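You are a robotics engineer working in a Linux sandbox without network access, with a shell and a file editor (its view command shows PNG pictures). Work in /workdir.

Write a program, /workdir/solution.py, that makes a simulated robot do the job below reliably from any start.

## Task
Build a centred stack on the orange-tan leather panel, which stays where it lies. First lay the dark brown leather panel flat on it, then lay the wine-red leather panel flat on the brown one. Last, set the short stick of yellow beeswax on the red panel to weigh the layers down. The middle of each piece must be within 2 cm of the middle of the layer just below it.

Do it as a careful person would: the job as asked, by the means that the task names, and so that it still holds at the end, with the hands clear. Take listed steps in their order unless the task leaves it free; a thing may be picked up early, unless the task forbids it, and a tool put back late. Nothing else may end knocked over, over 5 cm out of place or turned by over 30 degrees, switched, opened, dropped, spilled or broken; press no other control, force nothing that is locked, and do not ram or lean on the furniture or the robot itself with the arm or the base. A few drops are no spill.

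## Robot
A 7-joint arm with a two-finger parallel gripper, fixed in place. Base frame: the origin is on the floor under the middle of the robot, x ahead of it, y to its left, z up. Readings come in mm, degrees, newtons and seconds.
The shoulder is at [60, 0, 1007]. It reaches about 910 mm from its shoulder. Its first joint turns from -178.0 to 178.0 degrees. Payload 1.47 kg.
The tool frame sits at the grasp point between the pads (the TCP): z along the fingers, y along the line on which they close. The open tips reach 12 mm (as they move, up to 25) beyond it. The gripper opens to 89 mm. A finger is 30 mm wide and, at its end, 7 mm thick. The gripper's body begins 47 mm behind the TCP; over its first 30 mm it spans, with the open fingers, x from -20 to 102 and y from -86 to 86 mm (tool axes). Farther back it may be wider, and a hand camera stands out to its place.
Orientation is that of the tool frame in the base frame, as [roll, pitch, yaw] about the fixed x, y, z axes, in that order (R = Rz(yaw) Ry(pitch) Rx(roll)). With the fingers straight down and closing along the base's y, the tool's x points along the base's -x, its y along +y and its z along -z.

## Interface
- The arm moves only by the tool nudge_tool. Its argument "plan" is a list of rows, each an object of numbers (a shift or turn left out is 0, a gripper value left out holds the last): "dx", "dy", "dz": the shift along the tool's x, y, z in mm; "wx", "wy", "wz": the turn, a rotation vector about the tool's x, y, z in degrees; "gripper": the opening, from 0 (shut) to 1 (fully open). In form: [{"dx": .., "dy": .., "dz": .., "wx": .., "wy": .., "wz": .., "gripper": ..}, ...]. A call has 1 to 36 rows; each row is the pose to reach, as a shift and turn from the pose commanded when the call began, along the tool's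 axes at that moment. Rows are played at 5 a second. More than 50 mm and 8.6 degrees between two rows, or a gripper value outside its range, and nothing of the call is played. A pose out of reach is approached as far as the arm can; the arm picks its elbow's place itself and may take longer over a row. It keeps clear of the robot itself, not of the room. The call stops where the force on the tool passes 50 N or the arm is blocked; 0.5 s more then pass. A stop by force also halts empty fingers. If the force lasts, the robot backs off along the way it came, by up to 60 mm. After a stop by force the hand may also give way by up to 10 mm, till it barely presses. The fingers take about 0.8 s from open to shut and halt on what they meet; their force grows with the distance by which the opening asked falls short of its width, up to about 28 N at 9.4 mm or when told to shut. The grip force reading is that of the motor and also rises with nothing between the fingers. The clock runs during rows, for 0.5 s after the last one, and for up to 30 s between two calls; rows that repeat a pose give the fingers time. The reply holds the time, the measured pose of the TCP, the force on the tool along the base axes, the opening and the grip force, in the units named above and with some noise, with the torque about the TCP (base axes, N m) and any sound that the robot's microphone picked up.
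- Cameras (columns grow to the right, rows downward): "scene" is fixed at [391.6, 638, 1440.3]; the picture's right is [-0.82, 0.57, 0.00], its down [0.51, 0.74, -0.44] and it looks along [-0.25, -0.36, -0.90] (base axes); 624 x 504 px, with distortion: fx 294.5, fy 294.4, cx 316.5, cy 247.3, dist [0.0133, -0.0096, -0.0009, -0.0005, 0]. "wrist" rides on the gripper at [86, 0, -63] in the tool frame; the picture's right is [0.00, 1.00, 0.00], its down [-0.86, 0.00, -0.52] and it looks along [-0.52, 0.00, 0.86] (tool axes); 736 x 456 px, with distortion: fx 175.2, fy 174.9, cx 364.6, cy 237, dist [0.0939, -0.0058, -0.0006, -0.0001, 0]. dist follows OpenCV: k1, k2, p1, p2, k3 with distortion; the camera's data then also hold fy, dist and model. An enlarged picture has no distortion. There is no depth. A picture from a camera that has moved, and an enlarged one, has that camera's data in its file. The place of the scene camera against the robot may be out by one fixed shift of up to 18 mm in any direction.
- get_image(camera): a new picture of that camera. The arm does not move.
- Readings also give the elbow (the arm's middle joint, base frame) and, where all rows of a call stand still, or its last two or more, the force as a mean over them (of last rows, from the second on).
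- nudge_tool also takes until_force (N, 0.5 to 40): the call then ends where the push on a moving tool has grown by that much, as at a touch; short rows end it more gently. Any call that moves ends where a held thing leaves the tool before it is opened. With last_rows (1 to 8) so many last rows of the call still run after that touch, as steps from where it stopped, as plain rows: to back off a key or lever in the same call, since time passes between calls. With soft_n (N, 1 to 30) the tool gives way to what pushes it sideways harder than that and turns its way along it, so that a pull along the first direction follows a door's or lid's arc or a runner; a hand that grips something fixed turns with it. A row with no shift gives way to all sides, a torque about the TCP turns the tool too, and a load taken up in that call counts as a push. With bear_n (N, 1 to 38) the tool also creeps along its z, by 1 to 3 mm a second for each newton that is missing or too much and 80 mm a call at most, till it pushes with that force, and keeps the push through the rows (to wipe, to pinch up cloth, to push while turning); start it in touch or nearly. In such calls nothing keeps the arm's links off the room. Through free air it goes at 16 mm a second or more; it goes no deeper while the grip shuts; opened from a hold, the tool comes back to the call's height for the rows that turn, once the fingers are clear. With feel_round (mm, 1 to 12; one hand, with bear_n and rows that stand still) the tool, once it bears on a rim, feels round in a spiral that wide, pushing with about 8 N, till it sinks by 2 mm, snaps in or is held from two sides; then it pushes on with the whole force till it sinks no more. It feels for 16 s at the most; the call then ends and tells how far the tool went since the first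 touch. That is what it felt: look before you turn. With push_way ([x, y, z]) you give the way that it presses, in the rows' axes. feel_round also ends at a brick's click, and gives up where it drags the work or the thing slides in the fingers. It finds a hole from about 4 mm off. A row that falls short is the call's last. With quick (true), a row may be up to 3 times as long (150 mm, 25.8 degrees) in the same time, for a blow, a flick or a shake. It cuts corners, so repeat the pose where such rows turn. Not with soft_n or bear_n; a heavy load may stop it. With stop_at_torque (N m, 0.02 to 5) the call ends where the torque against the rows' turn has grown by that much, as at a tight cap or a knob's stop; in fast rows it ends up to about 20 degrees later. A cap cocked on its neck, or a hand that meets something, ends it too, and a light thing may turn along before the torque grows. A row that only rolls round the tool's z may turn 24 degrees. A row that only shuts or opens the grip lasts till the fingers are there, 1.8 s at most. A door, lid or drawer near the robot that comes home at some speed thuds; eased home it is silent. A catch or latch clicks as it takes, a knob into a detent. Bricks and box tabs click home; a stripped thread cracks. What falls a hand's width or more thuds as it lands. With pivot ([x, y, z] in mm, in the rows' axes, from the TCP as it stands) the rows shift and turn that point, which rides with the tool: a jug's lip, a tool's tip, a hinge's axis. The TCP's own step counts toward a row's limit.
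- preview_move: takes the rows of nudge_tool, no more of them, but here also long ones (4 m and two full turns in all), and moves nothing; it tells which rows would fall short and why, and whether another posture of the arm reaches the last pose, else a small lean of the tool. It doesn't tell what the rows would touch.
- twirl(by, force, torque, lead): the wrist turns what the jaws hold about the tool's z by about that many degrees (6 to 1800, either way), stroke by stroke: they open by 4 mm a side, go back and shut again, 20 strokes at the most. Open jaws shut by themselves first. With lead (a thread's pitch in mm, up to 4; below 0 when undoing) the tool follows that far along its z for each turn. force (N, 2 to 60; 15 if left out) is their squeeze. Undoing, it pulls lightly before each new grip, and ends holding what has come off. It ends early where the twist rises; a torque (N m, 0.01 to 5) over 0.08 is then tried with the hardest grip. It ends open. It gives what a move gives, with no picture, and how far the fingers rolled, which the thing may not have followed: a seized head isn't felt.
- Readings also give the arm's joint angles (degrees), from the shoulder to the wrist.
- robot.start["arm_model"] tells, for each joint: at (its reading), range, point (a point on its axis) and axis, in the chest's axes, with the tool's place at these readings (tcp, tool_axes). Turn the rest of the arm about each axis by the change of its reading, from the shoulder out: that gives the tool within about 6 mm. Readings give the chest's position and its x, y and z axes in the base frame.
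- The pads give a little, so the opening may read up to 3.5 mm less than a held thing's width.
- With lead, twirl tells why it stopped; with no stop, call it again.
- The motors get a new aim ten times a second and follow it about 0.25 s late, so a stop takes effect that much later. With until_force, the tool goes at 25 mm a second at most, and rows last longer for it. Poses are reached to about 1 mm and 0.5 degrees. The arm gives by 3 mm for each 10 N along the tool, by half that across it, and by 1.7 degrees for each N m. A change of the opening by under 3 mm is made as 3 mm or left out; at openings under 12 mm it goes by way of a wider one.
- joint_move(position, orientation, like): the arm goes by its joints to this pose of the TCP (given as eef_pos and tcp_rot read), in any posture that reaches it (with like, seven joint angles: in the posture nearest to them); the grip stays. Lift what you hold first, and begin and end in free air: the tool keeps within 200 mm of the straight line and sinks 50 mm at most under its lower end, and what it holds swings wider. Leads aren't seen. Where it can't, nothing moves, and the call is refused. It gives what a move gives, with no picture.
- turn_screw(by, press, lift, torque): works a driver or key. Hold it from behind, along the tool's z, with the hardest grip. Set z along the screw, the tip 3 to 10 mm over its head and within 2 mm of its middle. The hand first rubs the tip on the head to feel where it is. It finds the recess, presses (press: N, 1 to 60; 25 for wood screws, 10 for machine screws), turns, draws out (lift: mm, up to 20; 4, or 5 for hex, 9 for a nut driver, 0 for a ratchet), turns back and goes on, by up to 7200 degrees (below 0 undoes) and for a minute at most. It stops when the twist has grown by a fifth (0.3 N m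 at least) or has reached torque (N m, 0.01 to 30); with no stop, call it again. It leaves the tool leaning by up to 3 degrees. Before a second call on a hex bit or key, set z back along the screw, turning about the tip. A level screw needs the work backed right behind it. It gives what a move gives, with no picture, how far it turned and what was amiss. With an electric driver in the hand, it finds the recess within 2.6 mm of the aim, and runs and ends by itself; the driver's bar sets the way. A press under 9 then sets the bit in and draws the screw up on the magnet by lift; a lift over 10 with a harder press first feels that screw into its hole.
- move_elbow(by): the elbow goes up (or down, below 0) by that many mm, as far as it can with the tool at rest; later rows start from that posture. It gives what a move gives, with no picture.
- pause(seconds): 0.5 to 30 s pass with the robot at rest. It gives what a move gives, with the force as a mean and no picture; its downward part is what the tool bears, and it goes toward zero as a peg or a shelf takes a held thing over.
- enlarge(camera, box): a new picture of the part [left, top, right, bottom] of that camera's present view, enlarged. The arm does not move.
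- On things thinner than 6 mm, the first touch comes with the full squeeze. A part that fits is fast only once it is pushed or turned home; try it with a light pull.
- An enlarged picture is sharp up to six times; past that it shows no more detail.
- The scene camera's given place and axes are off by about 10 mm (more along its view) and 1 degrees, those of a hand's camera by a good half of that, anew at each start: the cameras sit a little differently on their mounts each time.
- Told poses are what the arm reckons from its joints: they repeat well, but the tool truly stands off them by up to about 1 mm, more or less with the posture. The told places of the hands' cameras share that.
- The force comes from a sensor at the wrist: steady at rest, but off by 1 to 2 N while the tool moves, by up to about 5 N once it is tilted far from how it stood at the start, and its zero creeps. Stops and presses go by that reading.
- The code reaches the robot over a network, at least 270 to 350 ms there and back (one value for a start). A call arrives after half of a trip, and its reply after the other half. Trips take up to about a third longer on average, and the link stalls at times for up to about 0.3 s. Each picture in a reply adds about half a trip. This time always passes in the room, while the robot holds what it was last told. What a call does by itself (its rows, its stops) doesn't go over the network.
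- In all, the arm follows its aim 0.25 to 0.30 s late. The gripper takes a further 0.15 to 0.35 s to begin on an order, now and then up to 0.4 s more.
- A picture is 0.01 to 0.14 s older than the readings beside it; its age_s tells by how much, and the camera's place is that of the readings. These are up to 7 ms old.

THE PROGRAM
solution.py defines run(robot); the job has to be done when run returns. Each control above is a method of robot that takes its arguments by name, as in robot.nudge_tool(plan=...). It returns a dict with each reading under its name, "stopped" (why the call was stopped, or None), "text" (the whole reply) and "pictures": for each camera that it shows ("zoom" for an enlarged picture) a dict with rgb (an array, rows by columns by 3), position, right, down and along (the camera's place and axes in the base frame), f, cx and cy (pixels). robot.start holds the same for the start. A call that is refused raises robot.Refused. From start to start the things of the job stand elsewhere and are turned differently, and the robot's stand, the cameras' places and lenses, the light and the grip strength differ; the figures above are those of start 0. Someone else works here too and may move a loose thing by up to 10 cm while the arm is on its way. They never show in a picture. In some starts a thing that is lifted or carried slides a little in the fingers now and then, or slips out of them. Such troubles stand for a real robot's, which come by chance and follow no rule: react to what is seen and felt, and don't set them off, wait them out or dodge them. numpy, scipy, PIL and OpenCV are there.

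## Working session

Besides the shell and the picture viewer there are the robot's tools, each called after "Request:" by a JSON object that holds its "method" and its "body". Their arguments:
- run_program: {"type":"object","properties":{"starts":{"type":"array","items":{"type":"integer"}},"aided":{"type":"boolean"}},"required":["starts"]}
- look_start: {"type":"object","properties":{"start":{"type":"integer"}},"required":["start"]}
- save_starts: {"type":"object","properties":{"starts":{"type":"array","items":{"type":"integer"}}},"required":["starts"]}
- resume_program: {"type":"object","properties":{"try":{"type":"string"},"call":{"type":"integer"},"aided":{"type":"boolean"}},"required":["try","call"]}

Start 0 reads:
t: 0.0
eef_pos: [158.5, 332.0, 1047.0]
tcp_rot: [-180.0, 0.0, 179.9]
wrist_force: [0.0, 0.0, 0.0]
torque: [0.0, 0.0, 0.0]
width: 88.9
grip_force: 0.2
joint angles: [74.4, -25.9, -0.7, 128.7, -0.3, 77.2, -106.1]
elbow: [38.9, -78.0, 1292.9]
chest position: [0.1, -0.1, 1006.9]
chest axes: [[1.0, -0.0004, 0.0], [0.0004, 1.0, 0.0], [0.0, 0.0, 1.0]]
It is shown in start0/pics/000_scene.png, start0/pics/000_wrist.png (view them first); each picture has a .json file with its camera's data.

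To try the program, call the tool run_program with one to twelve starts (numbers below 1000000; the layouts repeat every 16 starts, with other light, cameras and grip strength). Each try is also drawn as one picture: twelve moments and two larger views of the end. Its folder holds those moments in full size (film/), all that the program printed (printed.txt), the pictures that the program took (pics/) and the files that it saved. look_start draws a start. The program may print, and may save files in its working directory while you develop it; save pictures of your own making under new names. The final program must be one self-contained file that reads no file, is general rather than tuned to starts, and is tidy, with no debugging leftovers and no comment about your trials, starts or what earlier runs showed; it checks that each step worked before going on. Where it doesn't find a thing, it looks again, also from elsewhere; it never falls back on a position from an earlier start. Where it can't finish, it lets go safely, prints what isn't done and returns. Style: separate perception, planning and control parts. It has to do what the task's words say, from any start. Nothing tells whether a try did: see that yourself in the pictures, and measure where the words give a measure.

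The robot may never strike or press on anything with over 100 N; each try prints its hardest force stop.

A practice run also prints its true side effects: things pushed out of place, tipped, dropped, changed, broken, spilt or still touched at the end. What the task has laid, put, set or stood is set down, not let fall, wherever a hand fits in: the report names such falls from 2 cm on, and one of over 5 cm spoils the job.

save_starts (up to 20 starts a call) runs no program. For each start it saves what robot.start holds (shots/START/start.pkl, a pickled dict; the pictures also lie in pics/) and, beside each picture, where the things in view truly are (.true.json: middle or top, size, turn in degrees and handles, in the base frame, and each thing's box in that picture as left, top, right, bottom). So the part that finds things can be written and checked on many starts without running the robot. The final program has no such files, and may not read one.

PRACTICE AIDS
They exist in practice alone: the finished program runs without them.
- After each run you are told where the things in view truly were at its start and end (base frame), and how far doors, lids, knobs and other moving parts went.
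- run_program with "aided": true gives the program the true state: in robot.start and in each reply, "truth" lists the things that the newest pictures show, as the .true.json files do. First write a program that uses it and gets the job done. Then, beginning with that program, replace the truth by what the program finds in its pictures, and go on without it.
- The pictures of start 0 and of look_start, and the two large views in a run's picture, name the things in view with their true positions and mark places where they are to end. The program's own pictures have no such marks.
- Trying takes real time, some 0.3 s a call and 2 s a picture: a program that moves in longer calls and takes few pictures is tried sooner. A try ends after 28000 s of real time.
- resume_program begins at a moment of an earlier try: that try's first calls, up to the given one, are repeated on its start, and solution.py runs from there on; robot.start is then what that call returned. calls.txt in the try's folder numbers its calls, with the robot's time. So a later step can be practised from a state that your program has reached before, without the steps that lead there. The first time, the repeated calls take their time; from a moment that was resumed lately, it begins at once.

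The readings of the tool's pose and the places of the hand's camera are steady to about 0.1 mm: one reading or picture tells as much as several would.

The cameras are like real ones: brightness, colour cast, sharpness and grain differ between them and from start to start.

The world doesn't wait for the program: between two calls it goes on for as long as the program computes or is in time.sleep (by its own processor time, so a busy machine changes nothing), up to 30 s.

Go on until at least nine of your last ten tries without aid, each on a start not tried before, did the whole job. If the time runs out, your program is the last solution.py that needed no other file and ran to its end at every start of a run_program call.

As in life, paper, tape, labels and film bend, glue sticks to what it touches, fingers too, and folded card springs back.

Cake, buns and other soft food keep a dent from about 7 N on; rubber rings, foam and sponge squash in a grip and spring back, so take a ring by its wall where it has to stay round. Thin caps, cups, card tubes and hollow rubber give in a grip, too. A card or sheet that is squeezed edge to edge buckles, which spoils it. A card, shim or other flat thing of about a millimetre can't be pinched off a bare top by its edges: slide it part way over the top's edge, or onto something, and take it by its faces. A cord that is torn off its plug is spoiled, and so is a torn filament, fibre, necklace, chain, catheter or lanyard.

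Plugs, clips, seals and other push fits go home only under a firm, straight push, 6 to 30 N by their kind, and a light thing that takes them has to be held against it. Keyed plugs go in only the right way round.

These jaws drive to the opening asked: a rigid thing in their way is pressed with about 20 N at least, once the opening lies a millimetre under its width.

```bash
cd /workdir; ls -laR . | head -50; cat start0/pics/*.json; nproc; python3 -c "import cv2, scipy, numpy; print(cv2.__version__, scipy.__version__, numpy.__version__)"
```

```text
.:
total 16
drwxr-xr-x  4 agent agent 4096 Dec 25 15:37 .
drwxr-xr-x 22 root  root  4096 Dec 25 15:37 ..
drwxr-xr-x  2 agent agent 4096 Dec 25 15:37 pics
drwxr-xr-x  3 agent agent 4096 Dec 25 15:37 start0

./pics:
total 8
drwxr-xr-x 2 agent agent 4096 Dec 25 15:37 .
drwxr-xr-x 4 agent agent 4096 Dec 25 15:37 ..

./start0:
total 12
drwxr-xr-x 3 agent agent 4096 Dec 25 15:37 .
drwxr-xr-x 4 agent agent 4096 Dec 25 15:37 ..
drwxr-xr-x 2 agent agent 4096 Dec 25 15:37 pics

./start0/pics:
total 896
drwxr-xr-x 2 agent agent   4096 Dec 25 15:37 .
drwxr-xr-x 3 agent agent   4096 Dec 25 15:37 ..
-rw-r--r-- 1 agent agent    275 Jan  1  1970 000_scene.json
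-rw-r--r-- 1 agent agent 407083 Jan  1  1970 000_scene.png
-rw-r--r-- 1 agent agent    272 Jan  1  1970 000_wrist.json
-rw-r--r-- 1 agent agent 490115 Jan  1  1970 000_wrist.png
{"position": [391.6, 638.0, 1440.3], "right": [-0.8206, 0.5714, 0.0], "down": [0.513, 0.7367, -0.4407], "along": [-0.2518, -0.3616, -0.8977], "f": 294.5, "cx": 316.5, "cy": 247.3, "fy": 294.4, "dist": [0.0133, -0.0096, -0.0009, -0.0005, 0], "model": "radial", "age_s": 0.103}{"position": [72.7, 332.2, 1110.0], "right": [0.0024, 1.0, 0.0024], "down": [0.8552, -0.0033, 0.5182], "along": [0.5182, 0.0007, -0.8552], "f": 175.2, "cx": 364.6, "cy": 237.0, "fy": 174.9, "dist": [0.0939, -0.0058, -0.0006, -0.0001, 0], "model": "radial", "age_s": 0.116}2
4.12.0 1.16.1 2.3.5
```

View /workdir/start0/pics/000_scene.png

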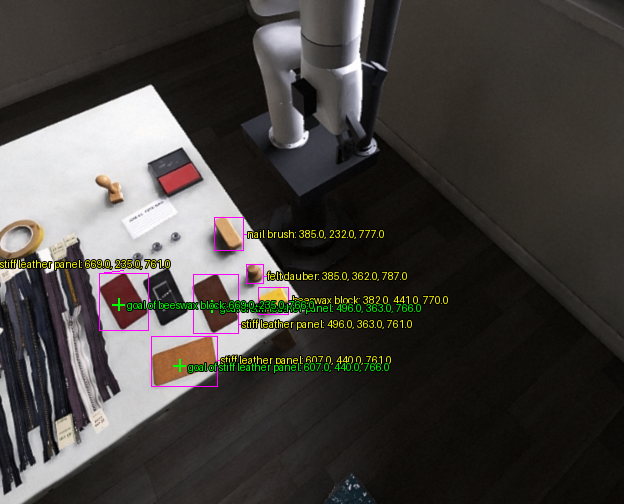

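View /workdir/start0/pics/000_wrist.png

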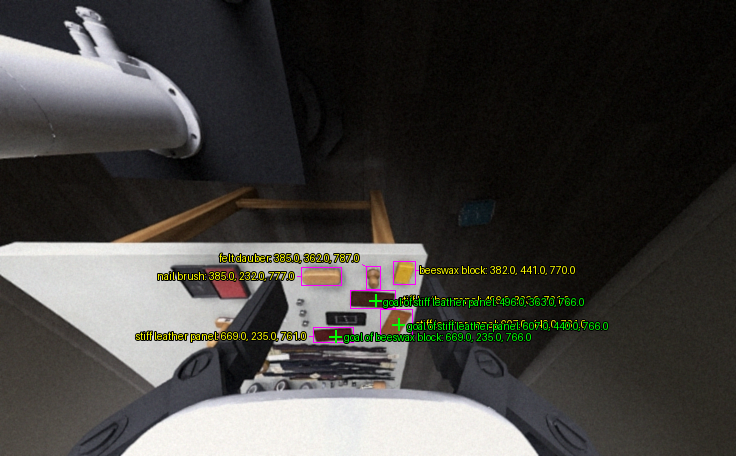

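Request:
{"method": "save_starts", "body": {"starts": [0,1,2,3,4,5,6,7,8,9,10,11,12,13,14,15]}}

```text
shots/0: start.pkl, pics/000_scene.true.json, pics/000_wrist.true.json
shots/1: start.pkl, pics/000_scene.true.json, pics/000_wrist.true.json
shots/2: start.pkl, pics/000_scene.true.json, pics/000_wrist.true.json
shots/3: start.pkl, pics/000_scene.true.json, pics/000_wrist.true.json
shots/4: start.pkl, pics/000_scene.true.json, pics/000_wrist.true.json
shots/5: start.pkl, pics/000_scene.true.json, pics/000_wrist.true.json
shots/6: start.pkl, pics/000_scene.true.json, pics/000_wrist.true.json
shots/7: start.pkl, pics/000_scene.true.json, pics/000_wrist.true.json
shots/8: start.pkl, pics/000_scene.true.json, pics/000_wrist.true.json
shots/9: start.pkl, pics/000_scene.true.json, pics/000_wrist.true.json
shots/10: start.pkl, pics/000_scene.true.json, pics/000_wrist.true.json
shots/11: start.pkl, pics/000_scene.true.json, pics/000_wrist.true.json
shots/12: start.pkl, pics/000_scene.true.json, pics/000_wrist.true.json
shots/13: start.pkl, pics/000_scene.true.json, pics/000_wrist.true.json
shots/14: start.pkl, pics/000_scene.true.json, pics/000_wrist.true.json
shots/15: start.pkl, pics/000_scene.true.json, pics/000_wrist.true.json
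```

```bash
cd /workdir; ls shots/0/pics; cat shots/0/pics/000_scene.true.json; echo; python3 -c "
import pickle
d=pickle.load(open('shots/0/start.pkl','rb'))
for k,v in d.items():
    if k=='pictures':
        for c,p in v.items():
            print(c,{a:(b if a!='rgb' else b.shape) for a,b in p.items()})
    else: print(k,repr(v))
"
```

```text
000_scene.json
000_scene.png
000_scene.true.json
000_wrist.json
000_wrist.png
000_wrist.true.json
{"time_s": 0.0, "things": [{"name": "stiff leather panel", "centre": [496.0, 363.0, 761.0], "size": [66.0, 130.0, 3.0], "yaw": 176.0, "tilt": 0, "foot_top_z": [760.0, 763.0], "box": [193, 274, 238, 333]}, {"name": "stiff leather panel", "centre": [607.0, 440.0, 761.0], "size": [66.0, 130.0, 3.0], "yaw": -106.0, "tilt": 0, "foot_top_z": [760.0, 763.0], "box": [151, 336, 217, 386]}, {"name": "stiff leather panel", "centre": [669.0, 235.0, 761.0], "size": [66.0, 130.0, 3.0], "yaw": -175.0, "tilt": 0, "foot_top_z": [760.0, 763.0], "box": [99, 273, 148, 330]}, {"name": "beeswax block", "centre": [382.0, 441.0, 770.0], "size": [60.0, 40.0, 20.0], "yaw": -8.0, "tilt": 0, "foot_top_z": [760.0, 780.0], "box": [258, 287, 288, 314]}, {"name": "felt dauber", "centre": [385.0, 362.0, 787.0], "size": [36.0, 36.0, 54.0], "yaw": 180.0, "tilt": 0, "foot_top_z": [760.0, 814.0], "box": [246, 264, 263, 283]}, {"name": "nail brush", "centre": [385.0, 232.0, 777.0], "size": [95.0, 36.0, 34.0], "yaw": -90.0, "tilt": 0, "foot_top_z": [760.0, 794.0], "box": [214, 217, 243, 250]}]}
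stopped None
text 't: 0.0\neef_pos: [158.5, 332.0, 1047.0]\ntcp_rot: [-180.0, 0.0, 179.9]\nwrist_force: [0.0, 0.0, 0.0]\ntorque: [0.0, 0.0, 0.0]\nwidth: 88.9\ngrip_force: 0.2\njoint angles: [74.4, -25.9, -0.7, 128.7, -0.3, 77.2, -106.1]\nelbow: [38.9, -78.0, 1292.9]\nchest position: [0.1, -0.1, 1006.9]\nchest axes: [[1.0, -0.0004, 0.0], [0.0004, 1.0, 0.0], [0.0, 0.0, 1.0]]'
t 0.0
eef_pos [158.5, 332.0, 1047.0]
tcp_rot [-180.0, 0.0, 179.9]
wrist_force [0.0, 0.0, 0.0]
torque [0.0, 0.0, 0.0]
width 88.9
grip_force 0.2
joint angles [74.4, -25.9, -0.7, 128.7, -0.3, 77.2, -106.1]
elbow [38.9, -78.0, 1292.9]
chest position [0.1, -0.1, 1006.9]
chest axes [[1.0, -0.0004, 0.0], [0.0004, 1.0, 0.0], [0.0, 0.0, 1.0]]
scene {'position': array([ 391.6,  638. , 1440.3]), 'right': array([-0.8206,  0.5714,  0.    ]), 'down': array([ 0.513 ,  0.7367, -0.4407]), 'along': array([-0.2518, -0.3616, -0.8977]), 'f': 294.5, 'cx': 316.5, 'cy': 247.3, 'fy': 294.4, 'dist': array([ 0.0133, -0.0096, -0.0009, -0.0005,  0.    ]), 'model': 'radial', 'age_s': 0.103, 'rgb': (504, 624, 3)}
wrist {'position': array([  72.7,  332.2, 1110. ]), 'right': array([0.0024, 1.    , 0.0024]), 'down': array([ 0.8552, -0.0033,  0.5182]), 'along': array([ 5.182e-01,  7.000e-04, -8.552e-01]), 'f': 175.2, 'cx': 364.6, 'cy': 237.0, 'fy': 174.9, 'dist': array([ 0.0939, -0.0058, -0.0006, -0.0001,  0.    ]), 'model': 'radial', 'age_s': 0.116, 'rgb': (456, 736, 3)}
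arm_model {'at': [74.36, -25.94, -0.71, 128.67, -0.34, 77.23, -106.14], 'range': [[-175.0, 175.0], [-116.0, 118.0], [-175.0, 175.0], [-3.0, 181.0], [-175.0, 175.0], [-95.0, 178.0], [-175.0, 175.0]], 'point': [[60.0, 0.0, 0.0], [60.0, 0.0, 0.0], [25.5, -123.4, 263.5], [38.8, -78.1, 286.4], [137.2, 259.0, 286.5], [137.2, 259.0, 286.5], [158.5, 332.0, 189.6]], 'axis': [[0.0, 0.0, 1.0], [-0.963, 0.2696, 0.0], [-0.1179, -0.4212, 0.8993], [-0.9599, 0.2803, 0.0054], [0.2722, 0.9366, -0.2204], [-0.9603, 0.279, -0.0004], [0.0005, 0.0005, -1.0]], 'slides': [False, False, False, False, False, False, False], 'tcp': [158.6, 332.1, 39.8], 'tool_axes': [[-1.0, 0.0011, -0.0005], [0.0011, 1.0, 0.0005], [0.0005, 0.0005, -1.0]]}
```

```bash
cd /workdir; python3 -c "
import pickle, numpy as np, cv2
for cam in ['scene','wrist']:
  ims=[]
  for i in range(16):
    d=pickle.load(open(f'shots/{i}/start.pkl','rb'))
    im=d['pictures'][cam]['rgb'][:,:,::-1].copy()
    cv2.putText(im,str(i),(10,30),0,1,(0,255,0),2)
    ims.append(im)
    print(i,cam,im.shape,d['eef_pos'],d['tcp_rot'],d['pictures'][cam]['position'],d['pictures'][cam]['f'])
  h=max(i.shape[0] for i in ims);w=max(i.shape[1] for i in ims)
  ims=[cv2.copyMakeBorder(i,0,h-i.shape[0],0,w-i.shape[1],0) for i in ims]
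  for k in range(0,16,4):
    cv2.imwrite(f'pics/m_{cam}_{k}.png',np.vstack([np.hstack(ims[k:k+2]),np.hstack(ims[k+2:k+4])]))
"
```

```text
0 scene (504, 624, 3) [158.5, 332.0, 1047.0] [-180.0, 0.0, 179.9] [ 391.6  638.  1440.3] 294.5
1 scene (504, 624, 3) [-151.2, 361.2, 1006.0] [-180.0, 0.0, -179.9] [  41.2  505.2 1438.5] 233.6
2 scene (504, 624, 3) [93.5, 490.1, 1048.4] [-179.9, 0.0, 180.0] [ 394.4  646.1 1437.6] 255.6
3 scene (504, 624, 3) [315.0, 311.4, 1026.8] [-180.0, 0.0, -180.0] [  56.   632.7 1282.5] 269.6
4 scene (504, 624, 3) [-63.6, 373.1, 1007.1] [-180.0, 0.0, 180.0] [ 382.3  515.5 1446.7] 238.2
5 scene (504, 624, 3) [462.0, 28.8, 979.7] [180.0, 0.0, -180.0] [  58.6  624.  1291.5] 313.2
6 scene (504, 624, 3) [-143.5, 449.1, 1004.1] [180.0, 0.0, -180.0] [ 387.2  651.8 1439.5] 284.4
7 scene (504, 624, 3) [-69.2, 454.6, 1004.4] [180.0, 0.0, 180.0] [ 391.2  637.4 1440.7] 317.9
8 scene (504, 624, 3) [161.0, 371.2, 1043.8] [180.0, 0.0, -180.0] [ 391.4  489.4 1439.9] 310.2
9 scene (504, 624, 3) [-2.2, 528.6, 989.4] [180.0, 0.0, -180.0] [ 405.2 -469.  1299.5] 320.0
10 scene (504, 624, 3) [395.3, 326.4, 1060.6] [-180.0, 0.0, -180.0] [  63.2  506.9 1440.5] 258.2
11 scene (504, 624, 3) [195.6, 389.3, 1044.0] [180.0, 0.0, 179.9] [ 393.2 -471.2 1295.2] 278.1
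12 scene (504, 624, 3) [209.4, 393.7, 1007.2] [180.0, 0.0, -180.0] [ 208.4  640.8 1440.4] 299.7
13 scene (504, 624, 3) [432.8, 313.0, 1026.4] [-180.0, 0.0, -180.0] [  74.2  499.7 1287.4] 329.7
14 scene (504, 624, 3) [309.6, 337.1, 992.1] [-179.9, 0.0, 179.9] [  69.4 -625.9 1298.1] 255.3
15 scene (504, 624, 3) [348.5, 346.0, 974.1] [-179.9, 0.0, 179.9] [  52.7  490.1 1278.5] 238.5
0 wrist (456, 736, 3) [158.5, 332.0, 1047.0] [-180.0, 0.0, 179.9] [  72.7  332.2 1110. ] 175.2
1 wrist (456, 736, 3) [-151.2, 361.2, 1006.0] [-180.0, 0.0, -179.9] [-238.5  361.4 1068.3] 175.2
2 wrist (456, 736, 3) [93.5, 490.1, 1048.4] [-179.9, 0.0, 180.0] [   7.8  490.3 1111.7] 175.2
3 wrist (456, 736, 3) [315.0, 311.4, 1026.8] [-180.0, 0.0, -180.0] [ 228.6  311.  1090.1] 175.2
4 wrist (456, 736, 3) [-63.6, 373.1, 1007.1] [-180.0, 0.0, 180.0] [-150.   373.1 1070.4] 175.2
5 wrist (456, 736, 3) [462.0, 28.8, 979.7] [180.0, 0.0, -180.0] [ 376.1   28.2 1042.8] 175.2
6 wrist (456, 736, 3) [-143.5, 449.1, 1004.1] [180.0, 0.0, -180.0] [-230.2  448.9 1067.5] 175.2
7 wrist (456, 736, 3) [-69.2, 454.6, 1004.4] [180.0, 0.0, 180.0] [-155.6  454.  1068. ] 175.2
8 wrist (456, 736, 3) [161.0, 371.2, 1043.8] [180.0, 0.0, -180.0] [  75.1  371.3 1107.1] 175.2
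9 wrist (456, 736, 3) [-2.2, 528.6, 989.4] [180.0, 0.0, -180.0] [ -88.6  528.8 1053. ] 175.2
10 wrist (456, 736, 3) [395.3, 326.4, 1060.6] [-180.0, 0.0, -180.0] [ 309.1  326.6 1124. ] 175.2
11 wrist (456, 736, 3) [195.6, 389.3, 1044.0] [180.0, 0.0, 179.9] [ 109.2  389.5 1107.4] 175.2
12 wrist (456, 736, 3) [209.4, 393.7, 1007.2] [180.0, 0.0, -180.0] [ 122.7  394.  1070.8] 175.2
13 wrist (456, 736, 3) [432.8, 313.0, 1026.4] [-180.0, 0.0, -180.0] [ 346.8  312.8 1089.9] 175.2
14 wrist (456, 736, 3) [309.6, 337.1, 992.1] [-179.9, 0.0, 179.9] [ 223.5  337.3 1055.4] 175.2
15 wrist (456, 736, 3) [348.5, 346.0, 974.1] [-179.9, 0.0, 179.9] [ 263.9  346.3 1035.1] 175.2
```

View /workdir/pics/m_scene_0.png

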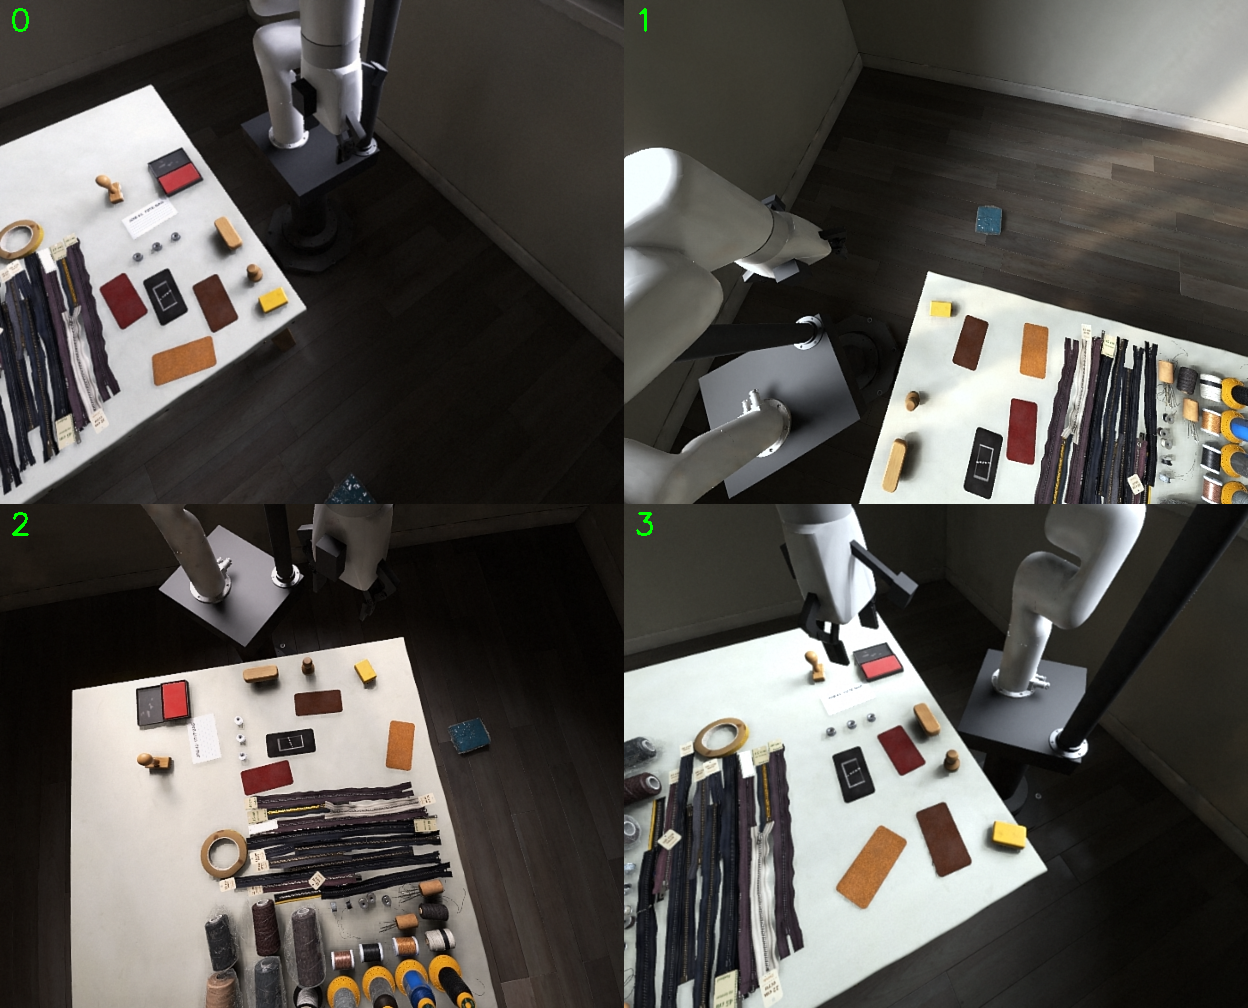

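View /workdir/pics/m_scene_4.png

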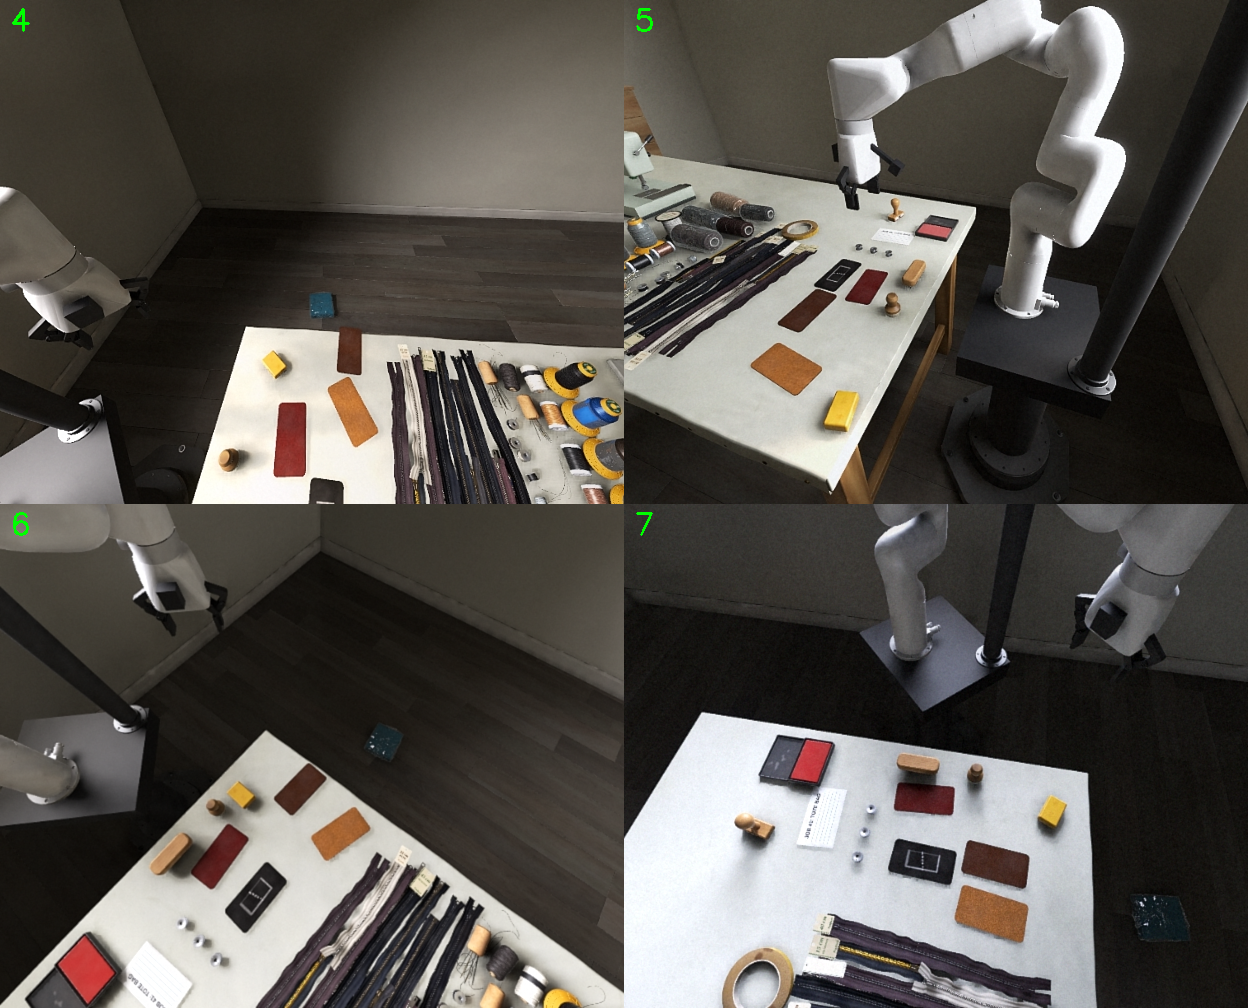

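View /workdir/pics/m_scene_8.png

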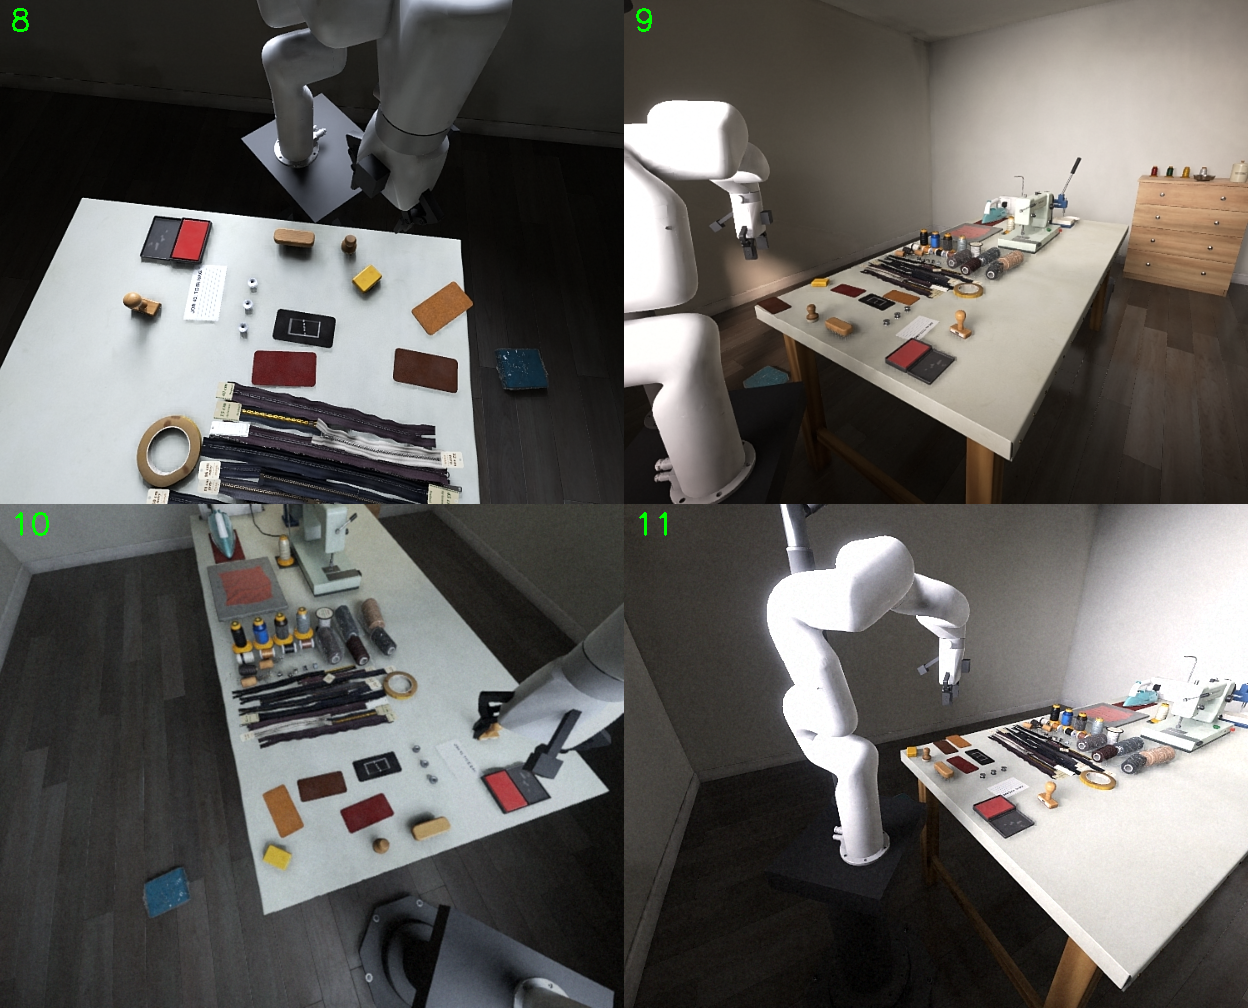

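View /workdir/pics/m_scene_12.png

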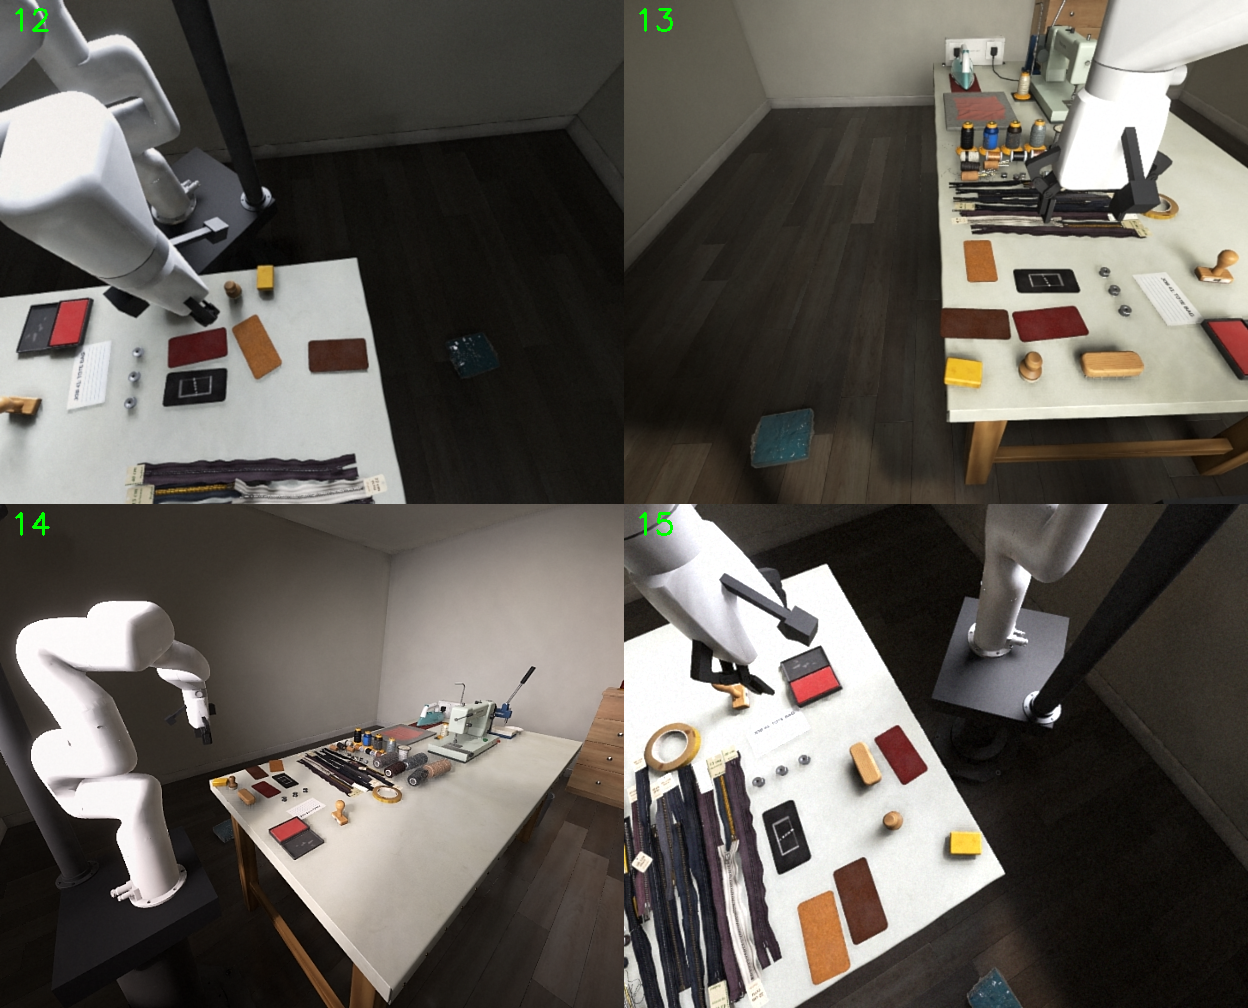

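```bash
cd /workdir; python3 -c "
import json
for i in range(16):
    print('start',i)
    seen=set()
    for c in ['scene','wrist']:
      for t in json.load(open(f'shots/{i}/pics/000_{c}.true.json'))['things']:
        k=tuple(t['centre'])
        if k in seen: continue
        seen.add(k)
        print('  ',c[0],t['name'],t['centre'],t['size'],t['yaw'],t['foot_top_z'],t['tilt'])
"
```

```text
start 0
   s stiff leather panel [496.0, 363.0, 761.0] [66.0, 130.0, 3.0] 176.0 [760.0, 763.0] 0
   s stiff leather panel [607.0, 440.0, 761.0] [66.0, 130.0, 3.0] -106.0 [760.0, 763.0] 0
   s stiff leather panel [669.0, 235.0, 761.0] [66.0, 130.0, 3.0] -175.0 [760.0, 763.0] 0
   s beeswax block [382.0, 441.0, 770.0] [60.0, 40.0, 20.0] -8.0 [760.0, 780.0] 0
   s felt dauber [385.0, 362.0, 787.0] [36.0, 36.0, 54.0] 180.0 [760.0, 814.0] 0
   s nail brush [385.0, 232.0, 777.0] [95.0, 36.0, 34.0] -90.0 [760.0, 794.0] 0
start 1
   s stiff leather panel [144.0, 556.0, 761.0] [66.0, 130.0, 3.0] -139.0 [760.0, 763.0] 0
   s stiff leather panel [245.0, 693.0, 761.0] [66.0, 130.0, 3.0] -132.0 [760.0, 763.0] 0
   s stiff leather panel [377.0, 559.0, 761.0] [66.0, 130.0, 3.0] -130.0 [760.0, 763.0] 0
   s beeswax block [30.0, 528.0, 770.0] [60.0, 40.0, 20.0] -124.0 [760.0, 780.0] 0
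   s felt dauber [186.0, 359.0, 787.0] [36.0, 36.0, 54.0] -135.0 [760.0, 814.0] 0
start 2
   s stiff leather panel [186.0, 500.0, 761.0] [66.0, 130.0, 3.0] -139.0 [760.0, 763.0] 0
   s stiff leather panel [158.0, 747.0, 761.0] [66.0, 130.0, 3.0] 117.0 [760.0, 763.0] 0
   s stiff leather panel [432.0, 510.0, 761.0] [66.0, 130.0, 3.0] -130.0 [760.0, 763.0] 0
   s beeswax block [39.0, 556.0, 770.0] [60.0, 40.0, 20.0] -118.0 [760.0, 780.0] 0
   s felt dauber [124.0, 421.0, 787.0] [36.0, 36.0, 54.0] -135.0 [760.0, 814.0] 0
   s nail brush [216.0, 329.0, 777.0] [95.0, 36.0, 34.0] -45.0 [760.0, 794.0] 0
   s stiff leather panel [322.0, 506.0, 761.0] [66.0, 130.0, 3.0] -137.0 [760.0, 763.0] 0
   s empty bobbin [353.0, 354.0, 766.0] [21.0, 21.0, 11.0] -55.0 [760.0, 771.0] 0
   s empty bobbin [389.0, 389.0, 766.0] [21.0, 21.0, 11.0] -95.0 [760.0, 771.0] 0
   s empty bobbin [424.0, 424.0, 766.0] [21.0, 21.0, 11.0] -135.0 [760.0, 771.0] 0
   s two-way coil zip [373.0, 674.0, 764.0] [36.0, 63.0, 7.0] -135.0 [760.0, 767.0] 0Traceback (most recent call last):
  File "<string>", line 11, in <module>
    print('  ',c[0],t['name'],t['centre'],t['size'],t['yaw'],t['foot_top_z'],t['tilt'])
                                          ~^^^^^^^^
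KeyError: 'size'
```

```bash
cd /workdir; python3 -c "
import json
for i in range(16):
    print('start',i)
    seen=set()
    for c in ['scene','wrist']:
      for t in json.load(open(f'shots/{i}/pics/000_{c}.true.json'))['things']:
        if 'size' not in t:
            if i==2: print('  ?',t)
            continue
        k=tuple(t['centre'])
        if k in seen: continue
        seen.add(k)
        if 'bobbin' in t['name'] or 'zip' in t['name']: continue
        print('  ',c[0],t['name'][:14],[int(v) for v in t['centre']],[int(v) for v in t['size']],int(t['yaw']))
"
```

```text
start 0
   s stiff leather  [496, 363, 761] [66, 130, 3] 176
   s stiff leather  [607, 440, 761] [66, 130, 3] -106
   s stiff leather  [669, 235, 761] [66, 130, 3] -175
   s beeswax block [382, 441, 770] [60, 40, 20] -8
   s felt dauber [385, 362, 787] [36, 36, 54] 180
   s nail brush [385, 232, 777] [95, 36, 34] -90
start 1
   s stiff leather  [144, 556, 761] [66, 130, 3] -139
   s stiff leather  [245, 693, 761] [66, 130, 3] -132
   s stiff leather  [377, 559, 761] [66, 130, 3] -130
   s beeswax block [30, 528, 770] [60, 40, 20] -124
   s felt dauber [186, 359, 787] [36, 36, 54] -135
start 2
   s stiff leather  [186, 500, 761] [66, 130, 3] -139
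   s stiff leather  [158, 747, 761] [66, 130, 3] 117
   s stiff leather  [432, 510, 761] [66, 130, 3] -130
   s beeswax block [39, 556, 770] [60, 40, 20] -118
   s felt dauber [124, 421, 787] [36, 36, 54] -135
   s nail brush [216, 329, 777] [95, 36, 34] -45
   s stiff leather  [322, 506, 761] [66, 130, 3] -137
  ? {'name': 'zip tape', 'centre': [337.0, 721.0, 762.0], 'moves': 'turns', 'axis': [-0.78, -0.63, 0.0], 'pivot': [354.0, 698.0, 761.0], 'now': -0.0, 'shut_open': [0.0, 100.0], 'box': [342, 283, 366, 298]}
  ? {'name': 'zip tape', 'centre': [411.0, 628.0, 762.0], 'moves': 'turns', 'axis': [-0.76, -0.64, 0.0], 'pivot': [393.0, 651.0, 761.0], 'now': 0.0, 'shut_open': [0.0, 100.0], 'box': [296, 287, 320, 301]}
  ? {'name': 'zip tape', 'centre': [300.0, 768.0, 761.0], 'moves': 'turns', 'axis': [-0.8, -0.61, 0.0], 'pivot': [318.0, 744.0, 761.0], 'now': 0.0, 'shut_open': [0.0, 100.0], 'box': [365, 283, 390, 297]}
  ? {'name': 'zip tape', 'centre': [337.0, 721.0, 762.0], 'moves': 'turns', 'axis': [-0.78, -0.63, 0.0], 'pivot': [354.0, 698.0, 761.0], 'now': -0.0, 'shut_open': [0.0, 100.0], 'box': [437, 266, 464, 284]}
  ? {'name': 'zip tape', 'centre': [411.0, 628.0, 762.0], 'moves': 'turns', 'axis': [-0.76, -0.64, 0.0], 'pivot': [393.0, 651.0, 761.0], 'now': 0.0, 'shut_open': [0.0, 100.0], 'box': [399, 287, 424, 303]}
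  ? {'name': 'zip tape', 'centre': [300.0, 768.0, 761.0], 'moves': 'turns', 'axis': [-0.8, -0.61, 0.0], 'pivot': [318.0, 744.0, 761.0], 'now': 0.0, 'shut_open': [0.0, 100.0], 'box': [458, 255, 489, 275]}
start 3
   s stiff leather  [112, 485, 761] [66, 130, 3] -139
   s stiff leather  [214, 571, 761] [66, 130, 3] -11
   s stiff leather  [267, 325, 761] [66, 130, 3] -130
   s beeswax block [-5, 445, 770] [60, 40, 20] -174
   s nail brush [234, 240, 777] [95, 36, 34] -45
   s stiff leather  [340, 417, 761] [66, 130, 3] -137
   s felt dauber [142, 332, 787] [36, 36, 54] -135
   s job card [465, 217, 761] [127, 76, 2] -131
   s ink pad [453, 63, 768] [110, 144, 16] -135
start 4
   s stiff leather  [207, 770, 761] [66, 130, 3] -139
   s stiff leather  [307, 669, 761] [66, 130, 3] 75
   s stiff leather  [254, 530, 761] [66, 130, 3] -130
   s beeswax block [105, 587, 770] [60, 40, 20] -177
   s felt dauber [204, 412, 787] [36, 36, 54] -135
   s nail brush [296, 320, 777] [95, 36, 34] -45
start 5
   s stiff leather  [525, 219, 761] [66, 130, 3] 176
   s stiff leather  [464, 364, 761] [66, 130, 3] 80
   s stiff leather  [438, 98, 761] [66, 130, 3] -175
   s beeswax block [311, 406, 770] [60, 40, 20] -78
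   s nail brush [335, 32, 777] [95, 36, 34] -90
   s stiff leather  [535, 82, 761] [66, 130, 3] 178
   s felt dauber [335, 162, 787] [36, 36, 54] 180
   s job card [482, -147, 761] [127, 76, 2] -176
start 6
   s stiff leather  [162, 627, 761] [66, 130, 3] -139
   s stiff leather  [280, 710, 761] [66, 130, 3] -153
   s stiff leather  [295, 433, 761] [66, 130, 3] -130
   s beeswax block [164, 484, 770] [60, 40, 20] 43
   s felt dauber [189, 426, 787] [36, 36, 54] -135
start 7
   s stiff leather  [252, 617, 761] [66, 130, 3] -139
   s stiff leather  [314, 680, 761] [66, 130, 3] 39
   s stiff leather  [293, 421, 761] [66, 130, 3] -130
   s beeswax block [88, 604, 770] [60, 40, 20] 22
   s felt dauber [171, 444, 787] [36, 36, 54] -135
   s nail brush [263, 352, 777] [95, 36, 34] -45
start 8
   s stiff leather  [201, 632, 761] [66, 130, 3] -139
   s stiff leather  [77, 565, 761] [66, 130, 3] -96
   s stiff leather  [427, 450, 761] [66, 130, 3] -130
   s beeswax block [168, 413, 770] [60, 40, 20] 3
   s felt dauber [148, 326, 787] [36, 36, 54] -135
   s nail brush [240, 234, 777] [95, 36, 34] -45
   s stiff leather  [346, 411, 761] [66, 130, 3] -137
start 9
   s stiff leather  [-16, 610, 761] [66, 130, 3] -139
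   s stiff leather  [425, 576, 761] [66, 130, 3] -133
   s stiff leather  [230, 675, 761] [66, 130, 3] -130
   s beeswax block [118, 753, 770] [60, 40, 20] 169
   s felt dauber [139, 476, 787] [36, 36, 54] -135
   s nail brush [231, 384, 777] [95, 36, 34] -45
   s stiff leather  [337, 561, 761] [66, 130, 3] -137
start 10
   s stiff leather  [277, 608, 761] [66, 130, 3] -139
   s stiff leather  [171, 669, 761] [66, 130, 3] -35
   s stiff leather  [267, 471, 761] [66, 130, 3] -130
   s beeswax block [66, 619, 770] [60, 40, 20] 95
   s nail brush [296, 320, 777] [95, 36, 34] -45
   s job card [527, 296, 761] [127, 76, 2] -131
   s stiff leather  [402, 496, 761] [66, 130, 3] -137
   s felt dauber [204, 412, 787] [36, 36, 54] -135
   s ink pad [515, 143, 768] [110, 144, 16] -135
   s rubber stamp [646, 245, 799] [62, 32, 78] -55
start 11
   s stiff leather  [131, 593, 761] [66, 130, 3] -139
   s stiff leather  [175, 665, 761] [66, 130, 3] 43
   s stiff leather  [230, 460, 761] [66, 130, 3] -130
   s beeswax block [13, 494, 770] [60, 40, 20] -70
   s nail brush [180, 364, 777] [95, 36, 34] -45
   s felt dauber [88, 456, 787] [36, 36, 54] -135
   s stiff leather  [286, 541, 761] [66, 130, 3] -137
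   s job card [411, 342, 761] [127, 76, 2] -131
   s ink pad [399, 188, 768] [110, 144, 16] -135
   s rubber stamp [530, 290, 799] [62, 32, 78] -55
start 12
   s stiff leather  [100, 617, 761] [66, 130, 3] -139
   s stiff leather  [197, 462, 761] [66, 130, 3] -20
   s stiff leather  [281, 361, 761] [66, 130, 3] -130
   s beeswax block [68, 372, 770] [60, 40, 20] 41
   s felt dauber [139, 334, 787] [36, 36, 54] -135
   s nail brush [231, 243, 777] [95, 36, 34] -45
   s stiff leather  [337, 419, 761] [66, 130, 3] -137
start 13
   s stiff leather  [435, 440, 761] [66, 130, 3] 176
   s stiff leather  [602, 412, 761] [66, 130, 3] 90
   s stiff leather  [430, 300, 761] [66, 130, 3] -175
   s beeswax block [335, 470, 770] [60, 40, 20] -100
   s felt dauber [335, 360, 787] [36, 36, 54] 180
   s nail brush [335, 230, 777] [95, 36, 34] -90
   s stiff leather  [535, 280, 761] [66, 130, 3] 178
   s job card [482, 51, 761] [127, 76, 2] -176
start 14
   s stiff leather  [525, 379, 761] [66, 130, 3] 176
   s stiff leather  [633, 387, 761] [66, 130, 3] -26
   s stiff leather  [484, 219, 761] [66, 130, 3] -175
   s beeswax block [357, 379, 770] [60, 40, 20] 145
   s felt dauber [385, 313, 787] [36, 36, 54] 180
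   s nail brush [385, 183, 777] [95, 36, 34] -90
   s stiff leather  [585, 233, 761] [66, 130, 3] 178
start 15
   s stiff leather  [165, 664, 761] [66, 130, 3] -139
   s stiff leather  [206, 735, 761] [66, 130, 3] -142
   s stiff leather  [184, 379, 761] [66, 130, 3] -130
   s beeswax block [3, 518, 770] [60, 40, 20] 15
   s nail brush [241, 425, 777] [95, 36, 34] -45
   s ink pad [460, 248, 768] [110, 144, 16] -135
   s job card [471, 402, 761] [127, 76, 2] -131
   s rubber stamp [591, 351, 799] [62, 32, 78] -55
   s felt dauber [149, 517, 787] [36, 36, 54] -135
   s stiff leather  [347, 602, 761] [66, 130, 3] -137
```

View /workdir/pics/m_wrist_12.png

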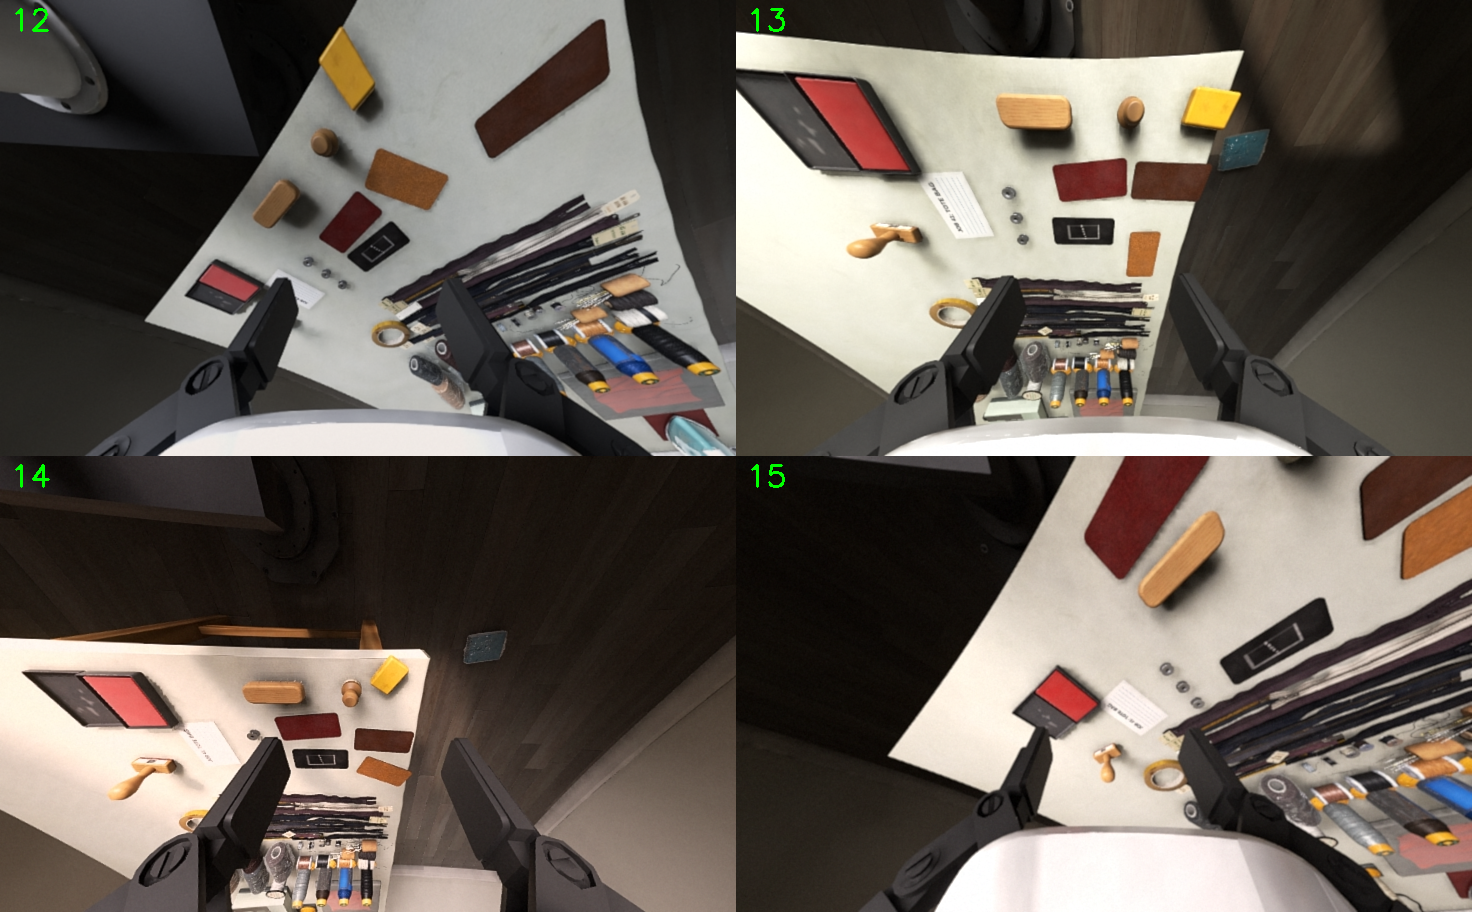

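```bash
mkdir -p /workdir/dev; cd /workdir; cat > dev/base.py <<'EOF'
import numpy as np, pickle, cv2
from scipy.spatial.transform import Rotation as Rot
def down(yaw):
    c,s=np.cos(yaw),np.sin(yaw)
    x=np.array([c,s,0.]);z=np.array([0,0,-1.]);return np.column_stack([x,np.cross(z,x),z])
class A:
    def __init__(s,robot):
        s.r=robot; s.last=robot.start; s.n=0
    @property
    def p(s): return np.array(s.last['eef_pos'],float)
    @property
    def R(s): return Rot.from_euler('xyz',s.last['tcp_rot'],degrees=True).as_matrix()
    def go(s,p,R=None,g=None,step=40,hold=0,**kw):
        p0,R0=s.p,s.R
        if R is None:R=R0
        d=R0.T@(np.array(p)-p0); w=np.degrees(Rot.from_matrix(R0.T@R).as_rotvec())
        n=int(max(1,np.ceil(np.linalg.norm(d)/step),np.ceil(np.linalg.norm(w)/8)))
        rows=[]
        for k in list(range(1,n+1))+[n]*hold:
            r=dict(zip(['dx','dy','dz','wx','wy','wz'],[float(v) for v in np.r_[d,w]*k/n]))
            if g is not None:r['gripper']=float(g)
            rows.append(r)
        s.last=s.r.nudge_tool(plan=rows,**kw); s.show('go')
        return s.last
    def show(s,tag):
        l=s.last
        print(tag,l['t'],l['eef_pos'],l['tcp_rot'],'F',l['wrist_force'],'T',l['torque'],'w',l['width'],l['grip_force'],l['stopped'],list(l.get('pictures',{}) or {}))
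    def pic(s,cam,name,box=None):
        r=s.r.get_image(camera=cam) if box is None else s.r.enlarge(camera=cam,box=box)
        pickle.dump(r,open(name+'.pkl','wb'))
        return r
EOF
cat dev/base.py > solution.py; cat >> solution.py <<'EOF'
def run(robot):
    a=A(robot)
    T=robot.start['truth']; print(T)
    spot=np.array([520.,-60,0])
    R=down(np.pi)
    a.go([450,100,950],R)
    print(a.last['text']); print(a.last.keys())
    a.pic('wrist','over')
    spot=np.array([500.,455,0])
    R=down(np.pi*1.5)
    a.go(spot+[0,0,830],R)
    for g in [1.0,0.9,0.84,0.74,0.6,0.45,0.0]:
        a.go(spot+[0,0,792],R,g=g,hold=2)
        a.go(spot+[0,0,760],R,step=2,until_force=2)
        if g==1.0: print(a.last['text'])
        a.last=robot.pause(seconds=0.5); a.show('pause')
        if g==0.84:
            a.pic('scene','touch',[170,260,300,380]); a.pic('wrist','touchw')
    a.go(spot+[0,0,860],R,g=0.86)
    b=np.array([496.,363,0]); R=down(np.radians(176+90))
    a.go(b+[0,0,860],R); a.pic('wrist','above')
    a.go(b+[0,0,785],R)
    a.go(b+[0,0,765],R,step=2,until_force=2)
    a.last=robot.pause(seconds=0.5); a.show('pause')
    a.go(a.p+[0,0,1.0],R,g=0.66,hold=3)
    a.last=robot.pause(seconds=0.5); a.show('pause')
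    a.go(a.p+[0,0,40],R,step=10)
    r=a.pic('wrist','held'); print(r['truth'])
    a.pic('scene','helds',[150,230,290,370])
    o=np.array([607.,440,0]); R=down(np.radians(-106-90))
    a.go(o+[0,0,a.p[2]],R)
    r=a.pic('wrist','held2'); print(r['truth'])
    a.go(o+[0,0,790],R)
    a.go(o+[0,0,770],R,step=2,until_force=2)
    a.last=robot.pause(seconds=0.5); a.show('pause')
    a.go(a.p,R,g=0.86,hold=2)
    a.go(a.p+[0,0,80],R)
    r=a.pic('wrist','after'); print(r['truth'])
EOF
```

```text
(no output)
```

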